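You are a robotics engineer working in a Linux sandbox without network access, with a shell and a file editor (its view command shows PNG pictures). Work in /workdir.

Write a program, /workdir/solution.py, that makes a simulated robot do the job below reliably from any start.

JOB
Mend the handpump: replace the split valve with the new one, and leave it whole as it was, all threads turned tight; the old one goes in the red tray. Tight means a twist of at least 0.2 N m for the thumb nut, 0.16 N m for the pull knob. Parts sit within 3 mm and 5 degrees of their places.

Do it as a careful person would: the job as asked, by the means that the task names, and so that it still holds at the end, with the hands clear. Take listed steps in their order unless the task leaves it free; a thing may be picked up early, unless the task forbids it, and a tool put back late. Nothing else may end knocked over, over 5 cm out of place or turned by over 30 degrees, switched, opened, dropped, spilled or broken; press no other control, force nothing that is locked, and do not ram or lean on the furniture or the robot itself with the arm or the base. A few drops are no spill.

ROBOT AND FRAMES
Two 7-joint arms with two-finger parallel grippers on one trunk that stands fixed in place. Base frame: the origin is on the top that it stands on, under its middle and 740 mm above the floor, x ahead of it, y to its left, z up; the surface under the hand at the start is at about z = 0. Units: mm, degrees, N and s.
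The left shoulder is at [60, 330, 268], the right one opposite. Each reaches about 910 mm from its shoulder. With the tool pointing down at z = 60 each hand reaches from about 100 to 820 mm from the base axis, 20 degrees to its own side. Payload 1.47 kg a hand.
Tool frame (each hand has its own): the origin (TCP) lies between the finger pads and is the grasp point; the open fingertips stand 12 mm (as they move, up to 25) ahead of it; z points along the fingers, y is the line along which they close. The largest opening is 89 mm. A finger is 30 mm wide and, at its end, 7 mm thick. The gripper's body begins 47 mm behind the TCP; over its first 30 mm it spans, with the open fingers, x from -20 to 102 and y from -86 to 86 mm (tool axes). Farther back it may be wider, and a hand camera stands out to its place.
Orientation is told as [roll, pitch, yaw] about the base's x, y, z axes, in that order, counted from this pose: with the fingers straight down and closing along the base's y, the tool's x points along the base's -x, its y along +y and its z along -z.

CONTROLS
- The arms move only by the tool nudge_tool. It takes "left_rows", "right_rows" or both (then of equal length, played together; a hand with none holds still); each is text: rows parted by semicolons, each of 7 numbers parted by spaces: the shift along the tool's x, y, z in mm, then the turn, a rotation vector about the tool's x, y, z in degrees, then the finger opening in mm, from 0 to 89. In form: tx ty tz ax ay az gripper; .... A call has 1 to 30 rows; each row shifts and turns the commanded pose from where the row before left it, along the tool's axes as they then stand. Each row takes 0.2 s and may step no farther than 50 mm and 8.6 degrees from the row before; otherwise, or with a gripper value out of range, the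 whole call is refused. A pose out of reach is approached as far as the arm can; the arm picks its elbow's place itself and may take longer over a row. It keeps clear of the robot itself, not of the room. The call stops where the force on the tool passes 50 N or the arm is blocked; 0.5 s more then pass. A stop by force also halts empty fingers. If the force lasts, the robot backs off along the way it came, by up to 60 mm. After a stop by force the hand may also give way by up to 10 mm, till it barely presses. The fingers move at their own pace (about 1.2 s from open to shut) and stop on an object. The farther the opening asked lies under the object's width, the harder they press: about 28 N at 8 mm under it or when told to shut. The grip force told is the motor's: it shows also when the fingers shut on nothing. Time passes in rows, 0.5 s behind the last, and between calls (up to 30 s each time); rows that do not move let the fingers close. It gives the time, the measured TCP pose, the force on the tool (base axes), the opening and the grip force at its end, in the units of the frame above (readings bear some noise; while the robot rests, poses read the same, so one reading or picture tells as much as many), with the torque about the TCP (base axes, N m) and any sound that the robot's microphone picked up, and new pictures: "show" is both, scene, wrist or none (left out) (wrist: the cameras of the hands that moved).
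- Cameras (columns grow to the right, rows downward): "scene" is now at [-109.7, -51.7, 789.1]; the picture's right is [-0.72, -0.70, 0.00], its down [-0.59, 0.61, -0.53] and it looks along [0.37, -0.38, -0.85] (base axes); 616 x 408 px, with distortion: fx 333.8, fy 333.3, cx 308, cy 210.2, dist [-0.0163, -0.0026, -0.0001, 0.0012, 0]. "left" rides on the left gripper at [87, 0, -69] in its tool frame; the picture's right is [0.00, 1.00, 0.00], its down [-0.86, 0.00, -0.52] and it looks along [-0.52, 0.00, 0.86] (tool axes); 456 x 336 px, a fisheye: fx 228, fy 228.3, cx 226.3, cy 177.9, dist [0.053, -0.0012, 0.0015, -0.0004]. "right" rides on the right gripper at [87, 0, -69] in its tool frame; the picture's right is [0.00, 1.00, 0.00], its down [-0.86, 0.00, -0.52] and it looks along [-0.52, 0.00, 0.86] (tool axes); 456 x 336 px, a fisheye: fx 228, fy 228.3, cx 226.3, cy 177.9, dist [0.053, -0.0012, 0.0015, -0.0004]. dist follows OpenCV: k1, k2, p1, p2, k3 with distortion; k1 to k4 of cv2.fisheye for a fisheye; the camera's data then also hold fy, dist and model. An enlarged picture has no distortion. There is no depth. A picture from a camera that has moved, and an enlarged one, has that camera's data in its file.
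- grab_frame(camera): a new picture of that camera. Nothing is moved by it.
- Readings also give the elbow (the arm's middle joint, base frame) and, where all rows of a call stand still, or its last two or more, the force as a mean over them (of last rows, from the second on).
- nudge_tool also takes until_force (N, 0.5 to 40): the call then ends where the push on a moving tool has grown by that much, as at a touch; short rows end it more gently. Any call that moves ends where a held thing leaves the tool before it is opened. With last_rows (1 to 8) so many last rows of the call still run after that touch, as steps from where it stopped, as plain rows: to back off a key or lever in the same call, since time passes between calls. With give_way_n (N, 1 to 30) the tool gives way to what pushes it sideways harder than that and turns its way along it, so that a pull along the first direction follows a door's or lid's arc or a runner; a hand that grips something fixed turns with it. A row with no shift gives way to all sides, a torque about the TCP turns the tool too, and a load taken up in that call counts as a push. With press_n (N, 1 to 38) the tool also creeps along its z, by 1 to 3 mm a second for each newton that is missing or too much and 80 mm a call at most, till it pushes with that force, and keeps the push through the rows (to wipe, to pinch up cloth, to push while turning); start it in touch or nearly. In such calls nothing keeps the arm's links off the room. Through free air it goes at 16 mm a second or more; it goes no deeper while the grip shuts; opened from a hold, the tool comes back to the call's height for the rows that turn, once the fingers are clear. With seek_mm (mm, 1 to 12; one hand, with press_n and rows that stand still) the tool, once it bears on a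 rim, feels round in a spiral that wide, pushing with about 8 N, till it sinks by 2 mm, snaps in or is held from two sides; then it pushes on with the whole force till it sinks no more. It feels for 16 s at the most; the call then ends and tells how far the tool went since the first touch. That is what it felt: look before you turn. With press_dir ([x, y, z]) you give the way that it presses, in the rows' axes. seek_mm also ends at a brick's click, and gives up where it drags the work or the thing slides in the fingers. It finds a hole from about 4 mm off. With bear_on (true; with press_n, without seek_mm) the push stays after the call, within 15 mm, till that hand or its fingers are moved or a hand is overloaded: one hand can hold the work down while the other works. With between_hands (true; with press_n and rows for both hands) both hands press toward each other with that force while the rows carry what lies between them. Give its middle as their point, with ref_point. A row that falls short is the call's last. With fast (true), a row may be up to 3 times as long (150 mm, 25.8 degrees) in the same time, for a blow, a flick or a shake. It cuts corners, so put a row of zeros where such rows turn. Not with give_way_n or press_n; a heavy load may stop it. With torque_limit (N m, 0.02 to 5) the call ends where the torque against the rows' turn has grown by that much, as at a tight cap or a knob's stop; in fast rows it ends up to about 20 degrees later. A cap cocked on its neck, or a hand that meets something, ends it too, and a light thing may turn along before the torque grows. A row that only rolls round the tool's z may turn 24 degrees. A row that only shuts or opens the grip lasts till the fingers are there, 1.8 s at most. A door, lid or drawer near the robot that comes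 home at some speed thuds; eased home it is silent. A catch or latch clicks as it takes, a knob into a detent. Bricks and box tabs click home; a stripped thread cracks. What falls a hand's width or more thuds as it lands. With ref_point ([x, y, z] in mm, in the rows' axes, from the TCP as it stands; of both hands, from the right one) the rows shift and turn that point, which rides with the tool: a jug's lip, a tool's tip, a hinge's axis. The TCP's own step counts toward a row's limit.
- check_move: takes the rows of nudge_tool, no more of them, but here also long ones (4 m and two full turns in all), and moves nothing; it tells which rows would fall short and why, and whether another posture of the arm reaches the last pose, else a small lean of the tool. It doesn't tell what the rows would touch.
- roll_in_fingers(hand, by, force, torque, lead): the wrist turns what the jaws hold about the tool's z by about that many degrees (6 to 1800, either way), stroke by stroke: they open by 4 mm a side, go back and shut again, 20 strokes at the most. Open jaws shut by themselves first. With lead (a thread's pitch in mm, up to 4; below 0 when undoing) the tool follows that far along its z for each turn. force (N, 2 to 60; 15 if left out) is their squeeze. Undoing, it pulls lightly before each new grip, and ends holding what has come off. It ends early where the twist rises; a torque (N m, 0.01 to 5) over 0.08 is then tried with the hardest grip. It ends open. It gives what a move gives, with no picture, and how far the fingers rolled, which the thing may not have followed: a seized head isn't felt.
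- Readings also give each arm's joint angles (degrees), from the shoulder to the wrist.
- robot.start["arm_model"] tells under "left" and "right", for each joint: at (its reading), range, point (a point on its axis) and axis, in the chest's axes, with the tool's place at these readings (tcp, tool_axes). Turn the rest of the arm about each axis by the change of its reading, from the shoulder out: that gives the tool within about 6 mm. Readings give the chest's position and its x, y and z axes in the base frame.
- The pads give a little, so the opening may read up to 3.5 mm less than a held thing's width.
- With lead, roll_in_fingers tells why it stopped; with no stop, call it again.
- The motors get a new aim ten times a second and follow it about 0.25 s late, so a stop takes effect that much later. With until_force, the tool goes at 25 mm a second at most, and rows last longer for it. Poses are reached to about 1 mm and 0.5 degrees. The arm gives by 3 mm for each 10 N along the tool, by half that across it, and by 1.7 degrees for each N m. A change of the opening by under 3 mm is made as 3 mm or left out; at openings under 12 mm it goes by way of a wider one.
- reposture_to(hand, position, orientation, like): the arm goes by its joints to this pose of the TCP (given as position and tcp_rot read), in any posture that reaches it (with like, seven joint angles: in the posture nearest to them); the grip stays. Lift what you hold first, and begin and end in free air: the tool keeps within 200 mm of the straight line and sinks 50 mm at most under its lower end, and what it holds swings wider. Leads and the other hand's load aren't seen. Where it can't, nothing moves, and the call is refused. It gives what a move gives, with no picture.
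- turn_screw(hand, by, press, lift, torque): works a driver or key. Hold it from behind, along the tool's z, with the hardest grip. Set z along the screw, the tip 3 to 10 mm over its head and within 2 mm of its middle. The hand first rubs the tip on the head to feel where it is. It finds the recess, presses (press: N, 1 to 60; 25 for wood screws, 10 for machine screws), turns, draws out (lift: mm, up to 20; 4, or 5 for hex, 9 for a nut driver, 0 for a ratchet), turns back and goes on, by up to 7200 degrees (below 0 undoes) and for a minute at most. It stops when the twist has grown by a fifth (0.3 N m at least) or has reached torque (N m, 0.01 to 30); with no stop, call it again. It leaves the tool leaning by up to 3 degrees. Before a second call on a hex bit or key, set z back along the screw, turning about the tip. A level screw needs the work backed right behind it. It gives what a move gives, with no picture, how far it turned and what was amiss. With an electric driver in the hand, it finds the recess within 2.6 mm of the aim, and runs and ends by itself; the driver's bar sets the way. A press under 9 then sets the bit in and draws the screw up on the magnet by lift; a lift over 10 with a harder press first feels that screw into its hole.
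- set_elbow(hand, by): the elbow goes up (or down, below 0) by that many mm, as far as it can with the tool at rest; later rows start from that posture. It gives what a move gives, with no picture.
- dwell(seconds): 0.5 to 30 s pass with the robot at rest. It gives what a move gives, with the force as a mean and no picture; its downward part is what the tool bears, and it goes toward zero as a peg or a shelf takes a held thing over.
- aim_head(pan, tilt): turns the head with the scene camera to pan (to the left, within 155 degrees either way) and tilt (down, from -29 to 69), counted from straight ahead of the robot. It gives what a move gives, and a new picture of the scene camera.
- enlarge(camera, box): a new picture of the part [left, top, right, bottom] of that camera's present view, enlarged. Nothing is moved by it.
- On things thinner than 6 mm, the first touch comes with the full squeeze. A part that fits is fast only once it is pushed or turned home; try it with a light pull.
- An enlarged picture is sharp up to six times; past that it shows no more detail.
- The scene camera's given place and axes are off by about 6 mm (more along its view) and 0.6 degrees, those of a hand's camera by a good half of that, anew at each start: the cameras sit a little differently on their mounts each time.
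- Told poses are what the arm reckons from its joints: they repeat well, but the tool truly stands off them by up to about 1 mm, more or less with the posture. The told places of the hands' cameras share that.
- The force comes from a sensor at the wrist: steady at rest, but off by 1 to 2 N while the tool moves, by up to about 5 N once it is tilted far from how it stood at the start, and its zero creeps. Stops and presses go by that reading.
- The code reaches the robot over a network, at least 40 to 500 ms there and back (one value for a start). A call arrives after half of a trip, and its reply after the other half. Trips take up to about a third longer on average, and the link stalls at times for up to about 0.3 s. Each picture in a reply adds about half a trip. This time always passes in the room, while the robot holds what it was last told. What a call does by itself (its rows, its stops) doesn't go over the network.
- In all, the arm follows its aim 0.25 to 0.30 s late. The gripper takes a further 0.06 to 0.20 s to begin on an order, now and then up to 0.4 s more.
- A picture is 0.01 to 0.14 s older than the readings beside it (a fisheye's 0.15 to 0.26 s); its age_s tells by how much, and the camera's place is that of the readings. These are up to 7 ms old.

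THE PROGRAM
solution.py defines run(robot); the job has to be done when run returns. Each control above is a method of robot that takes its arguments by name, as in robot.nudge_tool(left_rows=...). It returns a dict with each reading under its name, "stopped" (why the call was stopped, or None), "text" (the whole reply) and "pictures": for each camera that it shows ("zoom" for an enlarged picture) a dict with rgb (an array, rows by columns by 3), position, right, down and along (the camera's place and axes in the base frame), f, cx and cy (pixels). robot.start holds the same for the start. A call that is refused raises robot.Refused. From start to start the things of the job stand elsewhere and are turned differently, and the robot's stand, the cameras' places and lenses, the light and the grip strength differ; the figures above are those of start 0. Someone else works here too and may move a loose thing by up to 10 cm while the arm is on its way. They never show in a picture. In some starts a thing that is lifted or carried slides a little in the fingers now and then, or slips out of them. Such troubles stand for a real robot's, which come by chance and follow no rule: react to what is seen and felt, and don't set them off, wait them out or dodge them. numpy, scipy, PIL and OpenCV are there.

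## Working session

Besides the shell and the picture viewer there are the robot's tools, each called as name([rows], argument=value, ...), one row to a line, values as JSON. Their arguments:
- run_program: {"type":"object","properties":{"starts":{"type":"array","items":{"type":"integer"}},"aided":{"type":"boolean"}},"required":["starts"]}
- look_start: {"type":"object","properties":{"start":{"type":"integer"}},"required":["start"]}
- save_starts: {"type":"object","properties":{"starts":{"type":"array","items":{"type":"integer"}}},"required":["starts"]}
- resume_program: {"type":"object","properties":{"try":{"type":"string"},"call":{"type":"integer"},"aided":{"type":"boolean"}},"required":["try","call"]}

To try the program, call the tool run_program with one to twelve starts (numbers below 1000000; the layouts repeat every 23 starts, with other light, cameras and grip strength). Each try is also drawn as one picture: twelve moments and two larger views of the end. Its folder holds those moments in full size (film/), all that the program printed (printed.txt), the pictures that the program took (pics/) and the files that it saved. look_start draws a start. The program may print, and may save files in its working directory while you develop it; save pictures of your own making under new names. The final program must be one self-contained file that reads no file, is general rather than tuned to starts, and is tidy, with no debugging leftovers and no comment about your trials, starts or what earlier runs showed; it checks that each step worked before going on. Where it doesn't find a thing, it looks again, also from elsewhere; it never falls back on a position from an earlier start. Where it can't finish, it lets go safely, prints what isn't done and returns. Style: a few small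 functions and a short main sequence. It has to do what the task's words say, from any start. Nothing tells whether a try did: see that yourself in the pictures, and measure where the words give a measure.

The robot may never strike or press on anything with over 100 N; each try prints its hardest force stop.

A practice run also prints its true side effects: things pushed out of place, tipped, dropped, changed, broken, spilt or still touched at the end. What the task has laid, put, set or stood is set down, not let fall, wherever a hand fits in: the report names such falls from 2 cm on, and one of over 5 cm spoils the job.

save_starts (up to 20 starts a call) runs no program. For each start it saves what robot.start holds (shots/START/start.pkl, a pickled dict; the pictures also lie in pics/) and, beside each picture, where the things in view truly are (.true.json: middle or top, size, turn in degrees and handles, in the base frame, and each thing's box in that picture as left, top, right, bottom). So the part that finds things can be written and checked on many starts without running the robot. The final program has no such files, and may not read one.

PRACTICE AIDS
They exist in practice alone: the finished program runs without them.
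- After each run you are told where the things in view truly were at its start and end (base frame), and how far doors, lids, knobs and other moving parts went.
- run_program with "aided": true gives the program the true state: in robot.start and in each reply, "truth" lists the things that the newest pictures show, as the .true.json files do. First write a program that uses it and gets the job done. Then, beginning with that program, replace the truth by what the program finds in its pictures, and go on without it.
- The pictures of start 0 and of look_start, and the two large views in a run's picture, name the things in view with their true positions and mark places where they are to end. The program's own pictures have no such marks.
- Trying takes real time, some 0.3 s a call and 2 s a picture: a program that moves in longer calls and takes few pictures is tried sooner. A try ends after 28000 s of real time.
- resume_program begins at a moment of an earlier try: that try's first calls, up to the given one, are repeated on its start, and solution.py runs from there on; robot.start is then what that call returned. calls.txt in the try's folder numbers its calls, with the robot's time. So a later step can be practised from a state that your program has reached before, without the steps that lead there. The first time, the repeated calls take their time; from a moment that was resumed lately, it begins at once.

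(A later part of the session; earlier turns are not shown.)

```bash
cd /workdir; cat src/d_job.py
```

```text
# ---------------------------------------------------------------- the job

class Job:
    def __init__(self, robot):
        self.robot, self.arms = robot, [Arm(robot, side) for side in ("left", "right")]
        self.nuts, self.head, self.barrel, self.old_valve, self.new_valve = new_parts()
        self.pump, self.tray = Thing("pump", 60, ROD_TOP), Thing("tray", 70, 24)
        self.kept_free = Thing("berth for the head", 60, 0)
        self.views, self.false_leads = [], []
        self.arm = self.worker = self.helper = None
        self.held, self.held_shift, self.held_turn, self.held_tilt = None, 0, 0, 0

    # ---- getting about

    def route(self, goal, *beyond):
        """A level way to over the goal, as low as leaves room: straight round, or turning the hand out in front."""
        arm = self.arm
        front = [arm.facing(arm.base + (330, 0), arm.aim[2], arm.wrist_angle(pose)) for pose in (arm.aim, goal)]
        for stops in ([], front):
            way = np.vstack([arm.aim, arm.arc([*stops, at_height(goal, arm.aim[2])], 35)])
            for z in np.arange(max(min(arm.aim[2], CRUISE), goal[2]), 490, 10):
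                way[:, 2] = z
                if self.bench.room(way, arm.base, self.held).min() > 14:
                    break
            if arm.reaches([*way[:-1:len(way) // 25 + 1], way[-1], goal, *beyond]):
                return way
        return None

    def travel(self, goal):
        """Go up as far as the way needs, across, and gently down to the pose."""
        arm, way = self.arm, self.route(goal)
        require(way is not None, "the arm finds no way there")
        if abs(arm.joints[2]) > 25 and way[0, 2] > arm.aim[2]:
            arm.level(way[0, 2])
            arm.raise_elbow()
        arm.fly([*arm.line(way[0], 30), *way[1:]])
        close = apart(goal, arm.base)
        if close < 230 and goal[2] < 150 or close < 165 and arm.joints[2] > 5:
            arm.tuck_elbow()
        elif abs(arm.joints[2]) > 25:
            arm.raise_elbow()
        require(way[0, 2] < goal[2] + 1 or not arm.feel(goal, 6, 10), "something is in the hand's way")

    def rate(self, poses, sweep=0, room=None):
        """Poses are better the more room they leave and the less they wind the wrist or fold the arm."""
        if room is None:
            beneath = [thing for thing in self.bench.things if apart(thing.place, poses[0]) < thing.radius]
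            room = self.bench.room(poses, self.arm.base, self.held, beneath)
        wrist, fold = abs(self.arm.wrist_angle(poses)) + sweep, np.maximum(135 - self.arm.stretch(poses), 0)
        scores = np.minimum(room, 35) - 0.08 * wrist - 3 * np.maximum(wrist - 135, 0) - fold
        return np.where(fold > np.where(poses[:, 4] < 0, 42, 20), -np.inf, scores)

    def choose(self, poses, scores):
        """The best of the poses that the arm can reach from above."""
        for _ in range(40):
            pose = poses[np.argmax(scores)]
            if scores.max() > -np.inf and self.route(pose) is not None:
                return pose
            scores = np.where((abs(poses - pose) < (18, 18, 18, 10, 3)).all(1), -np.inf, scores)
        raise Trouble("the arm cannot reach the place")

    def hover(self, place, z, wrist=None, back=0):
        """Bring the hand over a place, or so far back from it; higher up where it has no room."""
        poses = np.array([self.arm.facing(place, z + up, angle) for up in (0, 50, 100, 150) for angle in range(-120, 121, 20)])
        poses[:, :2] += back * heading(poses[:, 3])
        room = self.bench.room(poses, self.arm.base, self.held)
        wish = 0.6 * (poses[:, 2] - z) + (0 if wrist is None else abs(self.arm.wrist_angle(poses) - wrist))
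        self.travel(self.choose(poses, self.rate(poses, room=room) - wish - 200 * (room < 5)))

    def rest(self, arm):
        """Swing an arm out to its side; the left one only as far as its shoulder, which then bulges forward, stays clear."""
        angles = np.linspace(bearing(arm.pose[:2] - arm.base), 90 * np.sign(arm.base[1]), 12)
        clear = (self.bench.at(self.bench.to_tall, arm.base + 100 * heading(angles - 90)) > 75) | (arm.side == "right")
        arm.swing_out(360, angles[max(np.argmin(np.r_[clear, False]) - 1, 0)])
        arm.raise_elbow()

    def use(self, arm):
        if arm is not self.arm:
            self.rest(self.arm)
            self.arm = arm

    # ---- looking

    def look_round(self):
        """Pictures of the whole table, from other places on each call. The left arm's shoulder needs room to swing out."""
        radius = 420 - len(self.views) % 30 * 4
        self.arms[1].swing_out(radius, -15)
        for arm, angles in zip(self.arms, ((-50, -20), (55, 20, -15, -50, -90))):
            for angle in angles:
                arm.swing_out(radius, angle)
                if angle in (angles[0], angles[-1]):
                    arm.raise_elbow()
                self.views.append(tinted(arm.frame()))
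        self.views += [tinted(self.robot.aim_head(pan=pan, tilt=64)["pictures"]["scene"]) for pan in (55, -55, 0)]

    def survey(self):
        """Map the table, pick the arm that has the most room, and measure the pump and the new valve with it."""
        self.look_round()
        bench = self.bench = Bench(self.views[-20:])
        self.pump.place, self.pump.yaw = bench.find(greenness, (165, 88))
        self.tray.place, self.tray.yaw = bench.find(redness, TRAY)
        posts = [(0, 0), *(arm.base for arm in self.arms)]
        ruled_out = [(place, 65) for place in (self.pump.place, *posts)] + [(place, 40) for place in self.false_leads[-2:]]
        self.new_valve.place = bench.find_valve(self.pump.place, ruled_out)
        bench.things = [self.pump, self.tray, self.new_valve]
        bench.mark_tall(zip((self.pump.place, self.tray.place, self.new_valve.place, *posts), (110, 90, 45, 100, 100, 100)))
        self.worker, self.helper = sorted(self.arms, key=lambda arm: min(apart(it.place, arm.base) for it in bench.things))
        self.arm = self.worker
        self.rest(self.helper)
        self.measure_pump()
        if not self.finds(self.new_valve):
            self.false_leads.append(self.new_valve.place)
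            raise Trouble("the new valve is not seen")
        self.kept_free.place = np.r_[self.berth(self.head, 0)[:2], 0]
        bench.things.append(self.kept_free)

    def measure_pump(self):
        arm = self.arm
        arm.mount, views = np.zeros(6), []
        for wrist in (-100, 0, 100):
            self.hover(self.pump.place, 270, wrist)
            views.append(arm.close_up(self.pump.place + (0, 0, 160), 85))
        pump, arm.mount = fit_pump(views, np.r_[self.pump.place[:2], self.pump.yaw])
        pump[2] = spout_side([remounted(view, arm.mount) for view in views], pump)
        self.set_seats(pump)
        for part in (*self.nuts, self.head, self.barrel, self.old_valve, self.new_valve):
            self.check_grips(part)
        for part in (*self.nuts, self.head, self.barrel, self.old_valve):
            part.place = np.r_[part.seat[:2], NUT_HOME if part in self.nuts else part.seat[2]]
            part.yaw, part.untouched = pump[2], True
            self.bench.things.append(part)

    def set_seats(self, pump):
        self.pump.place, self.pump.yaw = np.r_[pump[:2], 0], pump[2]
        for part, along, z in ((self.nuts[0], ROD_SPAN, THREAD_START), (self.nuts[1], -ROD_SPAN, THREAD_START),
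                               (self.head, 0, 43), (self.barrel, 0, 28), (self.old_valve, 0, 24), (self.new_valve, 0, 24)):
            part.seat = np.r_[on_pump(pump, along), z]

    def trust_feel(self):
        """The fingers have felt where the rods stand; that corrects the pump's place and what the camera sees."""
        first, second = (nut.seat[:2] for nut in self.nuts)
        self.arm.bias[:2] += (first + second) / 2 - self.pump.place[:2]
        self.set_seats(np.r_[(first + second) / 2, bearing(first - second)])

    def check_grips(self, part):
        """Keep those ways to hold the part in the pump that the arm reaches with room to spare, the best first."""
        for grips, part.tilt, part.sweep in part.ways:
            poses, sweep = part.poses(part.seat, self.pump.yaw + np.array(grips), part.tilt), part.sweep * TURN
            scores = self.rate(poses, part.sweep)
            good = [i for i in np.argsort(-scores)
                    if scores[i] > -np.inf and self.route(poses[i], poses[i] + sweep, poses[i] - sweep) is not None]
            if good:
                part.grips = [grips[i] for i in good if scores[i] > scores[good[0]] - 12]
                return
        raise Trouble(f"the arm cannot reach the {part.name}")

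    def seat_pose(self, part, z):
        """The best pose to hold the part in the pump, with its foot at this height."""
        return part.poses(np.r_[part.seat[:2], z], self.pump.yaw + part.grips[0], part.tilt)

    def sights(self, part, place):
        """Look for a part at a place from close by, and note just where it is if it is there."""
        with suppress(Trouble):
            if not part.upright and apart(place, part.seat) < 30:
                place = part.seat
                self.travel(self.seat_pose(part, place[2] + 70))
            else:
                require(self.bench.at(self.bench.to_tall, place[None]) > 15, "something tall stands there")
                require(apart(place, self.arm.other_base) > SHUNNED, "the other arm is in the way")
                self.hover(place, place[2] + part.hold + 70)
            view = self.arm.close_up(place + (0, 0, part.rings[0][1]), part.rings[0][0] + 22)
            found, score = fit_part(view, place, part)
            if score > part.likeness and not (part.inverted and score < fit_part(view, place, part.inverted)[1] + 0.04):
                part.place = np.r_[found, place[2]]
                if part is self.new_valve:
                    part.yaw = valve_yaw(view, part.place)
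                return True
        return False

    def other_parts(self, part):
        return [thing for thing in self.bench.things if isinstance(thing, Part) and thing is not part]

    def guesses(self, part):
        """Where to look for a part: where it was, then where wider views from several sides show its like."""
        last, pump = part.place, np.r_[self.pump.place[:2], self.pump.yaw]
        tried = [thing.place for thing in self.other_parts(part)] + [on_pump(pump, *bolt) for bolt in FOOT_BOLTS]
        yield last
        for wrist in (0, 100, -100):
            with suppress(Trouble):
                self.hover(last, 340, wrist)
                view = self.arm.close_up(np.r_[last[:2], part.rings[0][1]], 170)
                place, score = find_rings(view, last, part.rings, 150, 1.2, tried)
                if score > 0.6 * part.likeness:
                    tried.append(place)
                    yield np.r_[place, 0]

    def finds(self, part):
        return any(self.sights(part, place) for place in self.guesses(part))

    def locate(self, thing, colour, size, back=0):
        """Look for an oblong thing by its colour, round where it was, till it is seen from above; gives that view."""
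        for wrist in (None, None, 90, None, -90, None):
            self.hover(thing.place, 260, wrist, back)
            view = self.arm.close_up(thing.place, 1.6 * max(size))
            xs, ys = np.add.outer(thing.place[:2], np.arange(-50, 51) * max(size) / 30)
            likeness = np.nan_to_num(colour(sample(view, view["tint"], plane(xs, ys, 20))))
            place, yaw, contrast = find_patch(likeness, xs, ys, size)
            near = apart(place, thing.place) < 5 + max(size) / 8
            if contrast > 0.25:
                thing.place, thing.yaw = np.r_[place, 0], yaw
                if near:
                    return view
        raise Trouble(f"the {thing.name} is not seen")

    # ---- taking and leaving parts

    def grips_it(self, part):
        return abs(self.arm.width - part.width) < 3.5

    def take(self, part):
        self.use(self.worker)
        self.arm.jaws(part.gap + 12)
        if not part.untouched and not self.finds(part):
            self.recover(part)
        part.untouched = False
        self.pick_up(part)

    def pick_up(self, part):
        in_pump = not part.upright and apart(part.place, part.seat) < 8
        if in_pump and part in self.nuts:
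            self.unscrew(part)
        elif in_pump:
            self.grasp(part, self.seat_pose(part, part.seat[2]), part.gap)
        else:
            self.grasp(part, self.grip_pose(part), part.gap + 12)
        self.hold(part, part.seat if in_pump else part.place)
        if part is self.head:
            self.lift_head(in_pump)
        else:
            self.arm.level(self.arm.aim[2] + 15, 4)

    def grip_pose(self, part):
        """How to take a part from the table: as it goes into the pump, if that is possible."""
        yaws = np.r_[part.yaw + np.array(part.grips), [] if part.upright else range(0, 360, 20)]
        poses = np.vstack([part.poses(part.place, yaws, tilt) for tilt in {part.tilt, 0, LEAN}])
        awkward = (poses[:, 4] != part.tilt) | (np.arange(len(poses)) % len(yaws) >= len(part.grips))
        return self.choose(poses, self.rate(poses) - 25 * awkward - 0.3 * abs(poses[:, 4] - part.tilt))

    def grasp(self, part, pose, opening):
        """Come down round the part and grip it. A nut that the fingers snag on is next tried from another side."""
        arm = self.arm
        arm.jaws(opening)
        self.travel(pose + 30 * UP)
        arm.centre(pose + 30 * UP)
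        arm.tare()
        arm.feel(pose, 6, 4)
        if arm.pose[2] > pose[2] + 8:
            part.yaw += 50 * (part in self.nuts)
            raise Trouble(f"the fingers hit something at the {part.name}")
        arm.jaws(part.width - 10)

    def hold(self, part, place):
        """Note how the part at this place sits in the fingers."""
        require(self.grips_it(part), f"the fingers missed the {part.name}")
        pose = self.arm.pose
        self.held, self.held_turn, self.held_tilt = part, pose[3] - part.yaw, pose[4]
        self.held_shift = (place[:2] - pose[:2]) @ heading(pose[3])

    def recover(self, part):
        """Search the whole table for a lost part. What is not there, but was lost at the pump, is felt for in its seat."""
        self.look_round()
        self.rest(self.helper)
        known = [(thing.place, min(thing.radius, 30) + 12) for thing in self.other_parts(part)]
        place = self.bench.find_brass(self.views[-10:], known + [(lead, 30) for lead in self.false_leads[-2:]])
        if place is None:
            require(apart(part.place, self.pump.place) < 90, f"the {part.name} is not seen")
            part.place = part.seat.copy()
            return
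        self.false_leads.append(place)
        self.fetch(part, place)
        self.use(self.worker)
        require(self.finds(part), f"the {part.name} is not seen")

    def fetch(self, part, place):
        """Bring a stray part within the working arm's reach, and a quarter turn nearer to upright if it has tipped."""
< truncated lines 288-295 >
...        stray.yaw = hub_side(view, stray.place, stray.yaw)
        part.place = stray.place
        self.false_leads.pop()
        if stray is not part or self.arm is self.helper:
            self.pick_up(stray)
            self.park(stray)

    def stand_up(self, pose):
        """Lower the tipped part till it rests on its rim, and let it settle."""
        arm, part = self.arm, self.held
        self.travel(pose + 30 * UP)
        require(arm.feel(pose - 22 * UP, 3), f"the {part.name} does not touch down")
        self.held, part.upright.place = None, np.r_[arm.pose[:2], 0]
        arm.jaws(part.gap + 12)
        arm.fly(arm.line(arm.aim + np.r_[50 * heading(pose[3]), 100, 0, 0], 20))

    def lift_head(self, in_pump):
        """The head, the gasket and the guide plate come along on the plunger."""
        empty = self.arm.bears()
        self.arm.level(CRUISE if in_pump else 185, 5)
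        require(self.arm.bears() - empty > 4.5, "the head does not hang on the plunger")

    def let_go(self, z):
        part, arm = self.held, self.arm
        require(self.grips_it(part), f"the {part.name} has slipped out")
        part.place = np.r_[arm.pose[:2] + self.held_shift * heading(arm.pose[3]), z]
        part.yaw, self.held = arm.pose[3] - self.held_turn, None
        arm.jaws(part.gap)
        arm.level(z + max(part.height, part.stalk) + 43, 15)

    def set_down(self, pose):
        self.travel(pose + 15 * UP)
        require(self.arm.feel(pose - 12 * UP, 4), f"the {self.held.name} does not touch down")
        self.let_go(0)

    def berth(self, part, tilt):
        """A pose that stands the part on bare wood and leaves room for the work to come."""
        bench, arm = self.bench, self.arm
        spots = bench.cells[::3, ::3][bench.to_edge[::3, ::3] > min(part.radius, 35) + 22]
        spots = spots[(spots[:, 0] > 80) & (apart(spots, (0, 0)) > part.radius + 150)]
        for user in (arm, self.worker):
            spots = spots[(abs(apart(spots, user.base) - 410) < 195) & (apart(spots, user.other_base) > SHUNNED + 10)]
        yaws = [self.pump.yaw + part.grips[0]] if part is self.head else range(0, 360, 30)
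        poses = np.vstack([part.poses(spots, yaw, tilt) for yaw in yaws])
        room = bench.room(poses, arm.base, part, [self.kept_free if part is self.head else part.upright])
        regrip = wrap(part.grips[0] - self.held_turn) if part is self.new_valve else 0
        if regrip:
            room = np.minimum(room, bench.room(poses + regrip * TURN + (part.tilt - tilt) * TILT, arm.base, part))
        require((room > 8).any(), f"there is no room for the {part.name}")
        crowding = sum(np.maximum(part.radius + (115 if part.height > 30 else 80) - apart(poses, thing.place), 0)
                       for thing in (self.pump, self.tray, self.new_valve) if thing is not part)
        crowding += sum(weight * np.maximum(gap - apart(arm.wrist_place(poses), post), 0)
                        for post, gap, weight in ((arm.base, 250, 1), (arm.other_base, 350, 0.5), ((0, 0), 170, 2)))
        scores = self.rate(poses + regrip / 2 * TURN, abs(regrip) / 2, room) - 0.6 * crowding - 0.05 * apart(poses, arm.pose)
        return self.choose(poses[room > 8], (scores + 0.4 * np.minimum(bench.at(bench.to_edge, poses), 80))[room > 8])

    def park(self, part):
        pose = self.berth(part, min(self.held_tilt + part.tip, 66))
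        try:
            (self.stand_up if part.tip else self.set_down)(pose)
        except Trouble:
            if self.grips_it(part):
                self.bench.things.append(Thing("something in the way", 40, 30, np.r_[pose[:2], 0]))
            raise

    def discard(self, part):
        """Lay the held part in the tray, off its middle or with the hand leaning if that is easier to reach."""
        self.locate(self.tray, redness, TRAY)
        tray = np.r_[self.tray.place[:2], self.tray.yaw]
        spots = np.array([np.r_[on_pump(tray, along, across), 4] for along in (0, -20, 20) for across in (0, -9, 9)])
        poses = np.vstack([part.poses(spots, yaw, tilt) for yaw in range(0, 360, 20) for tilt in {self.held_tilt, LEAN}])
        awkward = 2 * np.maximum(SHUNNED + 5 - apart(poses, self.arm.other_base), 0) + abs(poses[:, 4] - self.held_tilt)
        self.set_down(self.choose(poses, self.rate(poses) - 0.5 * apart(poses, tray) - awkward))
        self.locate(self.tray, redness, TRAY)
        require(apart(part.place, self.tray.place) < 40, f"the {part.name} is not in the tray")

    # ---- putting the pump together

    def insert(self, part, force=8):
        """Lower the held part to its seat, feeling round for it if need be."""
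        arm, grips = self.arm, np.array(part.grips)
        grip = grips[np.argmin(abs(wrap(grips - self.held_turn)))]
        if abs(wrap(grip - self.held_turn)) < 5:
            grip = self.held_turn
        require(grip == self.held_turn or part is not self.new_valve, "the valve is held the wrong way round")
        require(abs(self.held_shift) < 4 and self.held_tilt == part.tilt, f"the {part.name} is held askew")
        pose = part.poses(part.seat, self.pump.yaw + grip, part.tilt)
        pose[:2] -= self.held_shift * heading(pose[3])
        self.travel(pose + 20 * UP)
        arm.centre(pose + 20 * UP)
        require(arm.feel(pose - 5 * UP, force), f"the {part.name} finds no seat")
        if arm.pose[2] > pose[2] + 1.8:
            arm.seek()
        require(abs(arm.pose[2] - pose[2]) < 3, f"the {part.name} does not go to its seat")
        self.let_go(part.seat[2])

    def fit_valve(self, valve):
        self.insert(valve)
        require(self.finds(valve), "the valve is not seen")
        require(apart(valve.place, valve.seat) < 2.5 and abs(wrap(valve.yaw - self.pump.yaw)) < 3, "the valve sits askew")

    def thread_head(self, head):
        """Hang the head over the rods by what its holes show and lower it; tells whether the rods went through."""
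        arm = self.arm
        arm.level(345, 5)
        for _ in range(3):
            weight, ears = arm.bears(), arm.pose[:3] + (0, 0, EAR_TOP - head.hold)
            guess = np.r_[ears[:2], arm.pose[3] - self.held_turn]
            seen = np.mean([ear_holes(arm.close_up(ears, 75), guess, ears[2]) for _ in range(2)], 0)
            self.held_turn, error = arm.pose[3] - seen[2], np.r_[head.seat[:2] - seen[:2], 0, wrap(self.pump.yaw - seen[2]), 0]
            arm.centre(arm.pose + error)
            if np.linalg.norm(error) < 1.2:
                break
        upper, lower = at_height(arm.pose, 310), np.r_[0.65 * arm.pose[:2] + 0.35 * head.seat[:2], 275, arm.pose[3:]]
        return all(not arm.feel(goal, 3) and arm.bears() > weight - 2 for goal in (upper, lower))

    def fit_head(self, head):
        """Lower the head onto the barrel, push the plunger down upright, and try the knob's thread."""
        arm, home = self.arm, head.seat[2] + head.hold
        self.travel(np.r_[head.seat[:2], 345, self.pump.yaw + self.held_turn, self.held_tilt])
        require(any(self.thread_head(head) for _ in range(4)), "the head catches on the rods")
        arm.feel(at_height(arm.aim, home + HEAD_RISE - 5), 4)
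        require(arm.pose[2] < home + HEAD_RISE + 6, "the head does not sit on the barrel")
        axis = head.seat[:2] - self.held_shift * heading(arm.pose[3])
        arm.centre(np.r_[axis, arm.pose[2:]])
        arm.feel(at_height(arm.aim, home), 12)
        require(arm.pose[2] < home + 8, "the plunger does not go down")
        unwound, tight = arm.aim.copy(), self.wind(KNOB_TWIST, 60)
        arm.play([arm.aim + min(wrap(unwound[3] - arm.aim[3]), 8) * TURN])
        self.let_go(head.seat[2])
        require(tight, "the knob does not get tight")

    def gauge(self, nut):
        """Feel the nut's height with the fingertips astride its rod; end with the open jaws round it."""
        arm, over = self.arm, self.seat_pose(nut, THREAD_START + 18)
        arm.jaws(nut.gap)
        if apart(arm.pose, over) > 5:
            self.travel(over)
        arm.centre(over)
        arm.jaws(14)
        arm.tare()
        require(arm.feel(over - 20 * UP, 3), f"the {nut.name} is not felt on its rod")
        arm.play([arm.aim - 1.5 * UP] * 2)
        nut.home = nut.home or arm.pose[2]
        nut.place[2] = NUT_HOME + arm.pose[2] - nut.home
        arm.play([arm.aim + 5 * UP] * 2, [14, nut.gap])
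        require(not arm.feel(at_height(over, nut.place[2] + nut.hold), 6, 4), f"the fingers hit something at the {nut.name}")

    def stroke(self, nut, sense, pace=20, limit=None):
        """Regrip the nut and turn it, undoing with sense 1; tells whether the twist rose to the limit."""
        arm, start = self.arm, self.seat_pose(nut, nut.place[2]) - sense * nut.sweep * TURN
        back = start + np.outer(np.linspace(wrap(arm.aim[3] - start[3]), 0, 5), TURN)
        arm.play([arm.aim, arm.aim, *back, start], [arm.grip] + [nut.gap] * 6 + [nut.width - 10])
        self.feel_rod(nut)
        angles = np.arange(2 * nut.sweep, 0, -pace)[::-1]
        options = {"torque_limit": max(limit - arm.twist, 0.1)} if limit else {}
        stopped = arm.play(start + sense * (1.5 * UP + np.outer(angles, TURN + PITCH / 360 * UP)), **options)
        self.feel_rod(nut)
        if not stopped:
            arm.aim[:3] += 0.3 * (arm.pose[:3] - GIVE * arm.force - arm.aim[:3])
        nut.place[2] = np.clip(nut.place[2] + PITCH * wrap(arm.pose[3] - start[3]) / 360, NUT_HOME - 2, THREAD_START)
        return stopped

    def feel_rod(self, nut):
        """Jaws that are shut on a nut have its rod midway between them."""
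        require(self.grips_it(nut), f"the fingers missed the {nut.name}")
        across = heading(self.arm.pose[3] + 90)
        nut.seat[:2] += 0.3 * across * (across @ (self.arm.pose[:2] - nut.seat[:2]))
        nut.place[:2] = nut.seat[:2]

    def unscrew(self, nut):
        self.gauge(nut)
        for _ in range(2000 // nut.sweep):
            self.stroke(nut, 1)
            loose = nut.place[2] > THREAD_START - 1.5 and self.arm.force[2] > -2
            if loose and not self.arm.feel(self.arm.aim + 5 * UP, 5, 1):
                return
        raise Trouble(f"the {nut.name} does not come off")

    def wind(self, twist, most):
        """Turn on clockwise in small steps; tells whether the twist rose to this much."""
        for _ in range(round(most / 2)):
            if self.arm.twist >= twist:
                break
            self.arm.play([self.arm.aim - 2 * TURN] * 2)
        return self.arm.twist >= twist

    def start_nut(self, nut):
        """Screw the nut on till it stands just over the guide plate, which one nut alone would tip."""
        self.insert(nut, 4)
        for _ in range(5):
            self.gauge(nut)
            if nut.place[2] < NUT_HOME + 0.8:
                return
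            for _ in range(int(min(nut.place[2] - NUT_HOME - 0.3, 6) / (PITCH * 2 * nut.sweep / 360))):
                require(not (self.stroke(nut, -1, limit=0.25) and self.wind(0.2, 8)), f"the {nut.name} binds")
        raise Trouble(f"the {nut.name} does not run down")

    def bear_on(self, nut, twist):
        """One stroke toward the twist. Jaws that slide off a corner of the nut bear on its next flat within 45 degrees."""
        stopped = self.stroke(nut, -1, 4, 0.8 * twist + 0.04)
        turned = wrap(self.pump.yaw + nut.grips[0] + nut.sweep - self.arm.aim[3])
        return self.wind(twist, max(8 * stopped, 45 - turned))

    def tighten(self, nut, twist):
        self.gauge(nut)
        tight = any(self.bear_on(nut, twist) for _ in range(400 // nut.sweep))
        self.arm.jaws(nut.gap)
        self.arm.play(self.arm.line(self.seat_pose(nut, nut.place[2]), 15))
        require(tight and abs(nut.place[2] - NUT_HOME) < 2.5, f"the {nut.name} does not get tight in its place")

    # ---- steps and their upsets

    def shift(self, part, put):
        if self.held and (self.held is not part or self.arm is self.helper or put not in (self.park, self.discard)):
            self.park(self.held)
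        if not self.held:
            self.take(part)
        put(part)

    def take_stock(self):
        """A part that has left the fingers is to be looked for below them; an empty hand draws back from the work."""
        part, arm = self.held, self.arm
        if part and not self.grips_it(part):
            part = part.upright or part
            over_seat = apart(arm.pose, part.seat) < 8
            part.place, self.held = np.r_[arm.pose[:2], part.seat[2] * over_seat], None
        if arm and not self.held and arm.aim[2] < TALL:
            arm.jaws(min(arm.width + 10, 89))
            arm.level(arm.aim[2] + 50, 10)

    def manage(self, name, step, *args):
        """Do a step, in up to eight tries."""
        for _ in range(8):
            try:
                self.take_stock()
                step(*args)
                return True
            except (Trouble, self.robot.Refused) as trouble:
                print(f"{name}: {trouble}")
        return False

    def withdraw(self):
        if self.held:
            self.park(self.held)
        if self.arm:
            self.arm.level(max(self.arm.aim[2], 400))

    def lower_here(self):
        """The last resort: lower what is held till it rests on something, and let it go."""
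        if self.held:
            self.arm.feel(at_height(self.arm.aim, self.held.hold - 5), 4, 4)
            self.let_go(self.arm.pose[2] - self.held.hold)


def run(robot):
    job = Job(robot)
    first, second = job.nuts
    steps = [("find the pump, the new valve and the tray", job.survey),
             ("take off the first nut", job.shift, first, job.park),
             ("take off the second nut", job.shift, second, job.park),
             ("note where the rods were felt", job.trust_feel),
             ("lift off the head", job.shift, job.head, job.park),
             ("lift out the barrel", job.shift, job.barrel, job.park),
             ("put the split valve in the tray", job.shift, job.old_valve, job.discard),
             ("put in the new valve", job.shift, job.new_valve, job.fit_valve),
             ("put back the barrel", job.shift, job.barrel, job.insert),
             ("put back the head", job.shift, job.head, job.fit_head),
             ("run down the second nut", job.shift, second, job.start_nut),
             ("run down the first nut", job.shift, first, job.start_nut),
             ("make the first nut snug", job.tighten, first, 0.12),
             ("tighten the second nut", job.tighten, second, NUT_TWIST),
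             ("tighten the first nut", job.tighten, first, NUT_TWIST),
             ("try the second nut again", job.tighten, second, NUT_TWIST)]
    while steps and job.manage(*steps[0]):
        steps.pop(0)
    if not job.manage("clear the hand", job.withdraw):
        job.manage("let go", job.lower_here)
    print("Not done: " + "; ".join(name for name, *_ in steps) if steps else "The pump is mended.")
```

```bash
cd /workdir; cat dev/cast0.py; echo ------; cat dev/s419.py; echo -----; cat dev/data.py; ls; ls tries 2>/dev/null | tail -30; sed -n 280,300p src/d_job.py
```

```text
import sys,json,glob,os,pickle; sys.path.insert(0,'/workdir/dev')
from data import *
from multiprocessing import Pool
def files(d):
    fs=[f for f in glob.glob(d+'/pics/*.png') if not os.path.basename(f).startswith('000')]
    return sorted(fs,key=lambda f:int(os.path.basename(f).split('_')[0]))
def load(f):
    j=json.load(open(f[:-4]+'.json')); j['rgb']=cv2.imread(f)[...,::-1].copy(); j['cam']=f.split('_')[-1][:-4]; j['file']=f
    for a in('position','right','down','along'): j[a]=np.array(j[a],float)
    return j
def one(d):
    fs=files(d)[:10]
    if [f.split('_')[-1][:-4] for f in fs]!=['left']*2+['right']*5+['scene']*3: return None
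    try: V=[load(f) for f in fs]
    except Exception as e: return None
    b=ns['Bench']([ns['tinted'](v) for v in V])
    return d,b.bare
if __name__=='__main__':
    ds=sorted(d for d in glob.glob('/workdir/runs/0[2-5]*_start*') if int(os.path.basename(d)[:3])>=26)
    seen={}; 
    with Pool(4) as p: R=[r for r in p.map(one,ds) if r]
    for d,b in R: seen[int(d.split('start')[1])]=(d,b)
    print(len(R),len(seen))
    pickle.dump(seen,open('/workdir/dev/bares.pkl','wb'))
------
import sys,json,glob,os; sys.path.insert(0,'/workdir/dev')
from data import *
def views_of(d,n=10):
    fs=sorted([f for f in glob.glob(f'/workdir/runs/{d}/pics/*.png') if not os.path.basename(f).startswith('000') and 'zoom' not in f],key=lambda f:int(os.path.basename(f).split('_')[0]))[:n]
    V=[]
    for f in fs:
        j=json.load(open(f[:-4]+'.json')); j['rgb']=cv2.imread(f)[...,::-1].copy(); V.append(j)
    return V
def draw(b,marks=()):
    c=b.colours; rgb=np.dstack([c[...,0]+0.35,0*c[...,0],c[...,1]-0.4]); rgb=rgb-rgb.mean(-1,keepdims=True)+c[...,2:]
    im=np.clip(90*np.exp(rgb),0,255).astype(np.uint8)[...,::-1].copy()
    m=np.dstack([b.top*80+b.bare*100]*3).astype(np.uint8)
    if hasattr(b,'to_tall'): m[b.to_tall==0]=(0,0,255)
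    out=[]
    for x in (im,m):
        x=cv2.resize(x,None,fx=2,fy=2,interpolation=cv2.INTER_NEAREST)
        for p,col in marks: cv2.circle(x,(int((p[1]+800)/2),int((p[0]+300)/2)),10,col,2)
        out.append(x[::-1,::-1])
    return np.vstack(out)
if __name__=='__main__':
    V=views_of(sys.argv[1]); T=[ns['tinted'](v) for v in V]; b=ns['Bench'](T)
    p=b.find(ns['greenness'],(165,88)); t=b.find(ns['redness'],ns['TRAY']); print(p,t)
    posts=[(0,0),(60,330),(60,-330)]
    v=b.find_valve(p[0],[(x,65) for x in (p[0],*posts)]); print(v)
    b.mark_tall(zip((p[0],t[0],v,*posts),(110,90,45,100,100,100)))
    cv2.imwrite('/workdir/view/map.png',draw(b,[(p[0],(0,255,0)),(t[0],(255,0,255)),(v,(0,255,255))]))
    ims=[cv2.resize(x['rgb'][...,::-1],(380,280)) for x in V]+[np.zeros((280,380,3),np.uint8)]*2
    cv2.imwrite('/workdir/view/views.png',np.vstack([np.hstack(ims[i:i+4]) for i in (0,4,8)]))
-----
import glob,sys,os,re,pickle
import numpy as np,cv2
ns={}
def lib():
    src=''.join(open(f).read() for f in sorted(glob.glob('/workdir/src/*.py')))+open('/workdir/dev/harness.py').read()
    ns.clear(); exec(compile(src,'solution','exec'),ns); return ns
lib()
def survey(s):
    d=glob.glob(f'/workdir/runs/02[45]_start{s}')[0]
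    T=ns['load_tape'](d+'/tape.pkl'); views=[];truth={}
    for n,k,r in T:
        if not isinstance(r,dict): continue
        for t in r.get('truth') or []:
            if 'centre' in t: truth[t['name']]=t
            else: truth.setdefault(t['name'],{**t,'centre':t['top']})
        for c,p in (r.get('pictures') or {}).items():
            p=dict(p,cam=k.get('camera',c),kind=c,reply=r)
            for a in('position','right','down','along'): p[a]=np.array(p[a],float)
            views.append(p)
    return views,truth
def surveys(only=None):
    L=pickle.load(open('/workdir/dev/layouts.pkl','rb'))
    for s,V in sorted(pickle.load(open('/workdir/dev/surveys.pkl','rb')).items()):
        if only and s not in only: continue
        yield s,[dict(p,rgb=cv2.imdecode(np.frombuffer(p['rgb'],np.uint8),1)) for p in V],L[s%23]
dev
lg.sh
lib_show.py
mk.sh
mk2.sh
mont.py
pics
runs
shots
solution.py
src
src_old1
start0
t1.py
view
            return
        self.false_leads.append(place)
        self.fetch(part, place)
        self.use(self.worker)
        require(self.finds(part), f"the {part.name} is not seen")

    def fetch(self, part, place):
        """Bring a stray part within the working arm's reach, and a quarter turn nearer to upright if it has tipped."""
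        if apart(place, self.helper.base) <= SHUNNED:
            self.use(self.helper)
        stray = next((form for form in (part, part.inverted) if form and self.sights(form, place)), part.fallen)
        require(stray, f"the {part.name} is not seen")
        if stray is part.fallen:
            stray.place = place
            view = self.locate(stray, brassiness, stray.size, 75)
            stray.yaw = hub_side(view, stray.place, stray.yaw)
        part.place = stray.place
        self.false_leads.pop()
        if stray is not part or self.arm is self.helper:
            self.pick_up(stray)
            self.park(stray)
```

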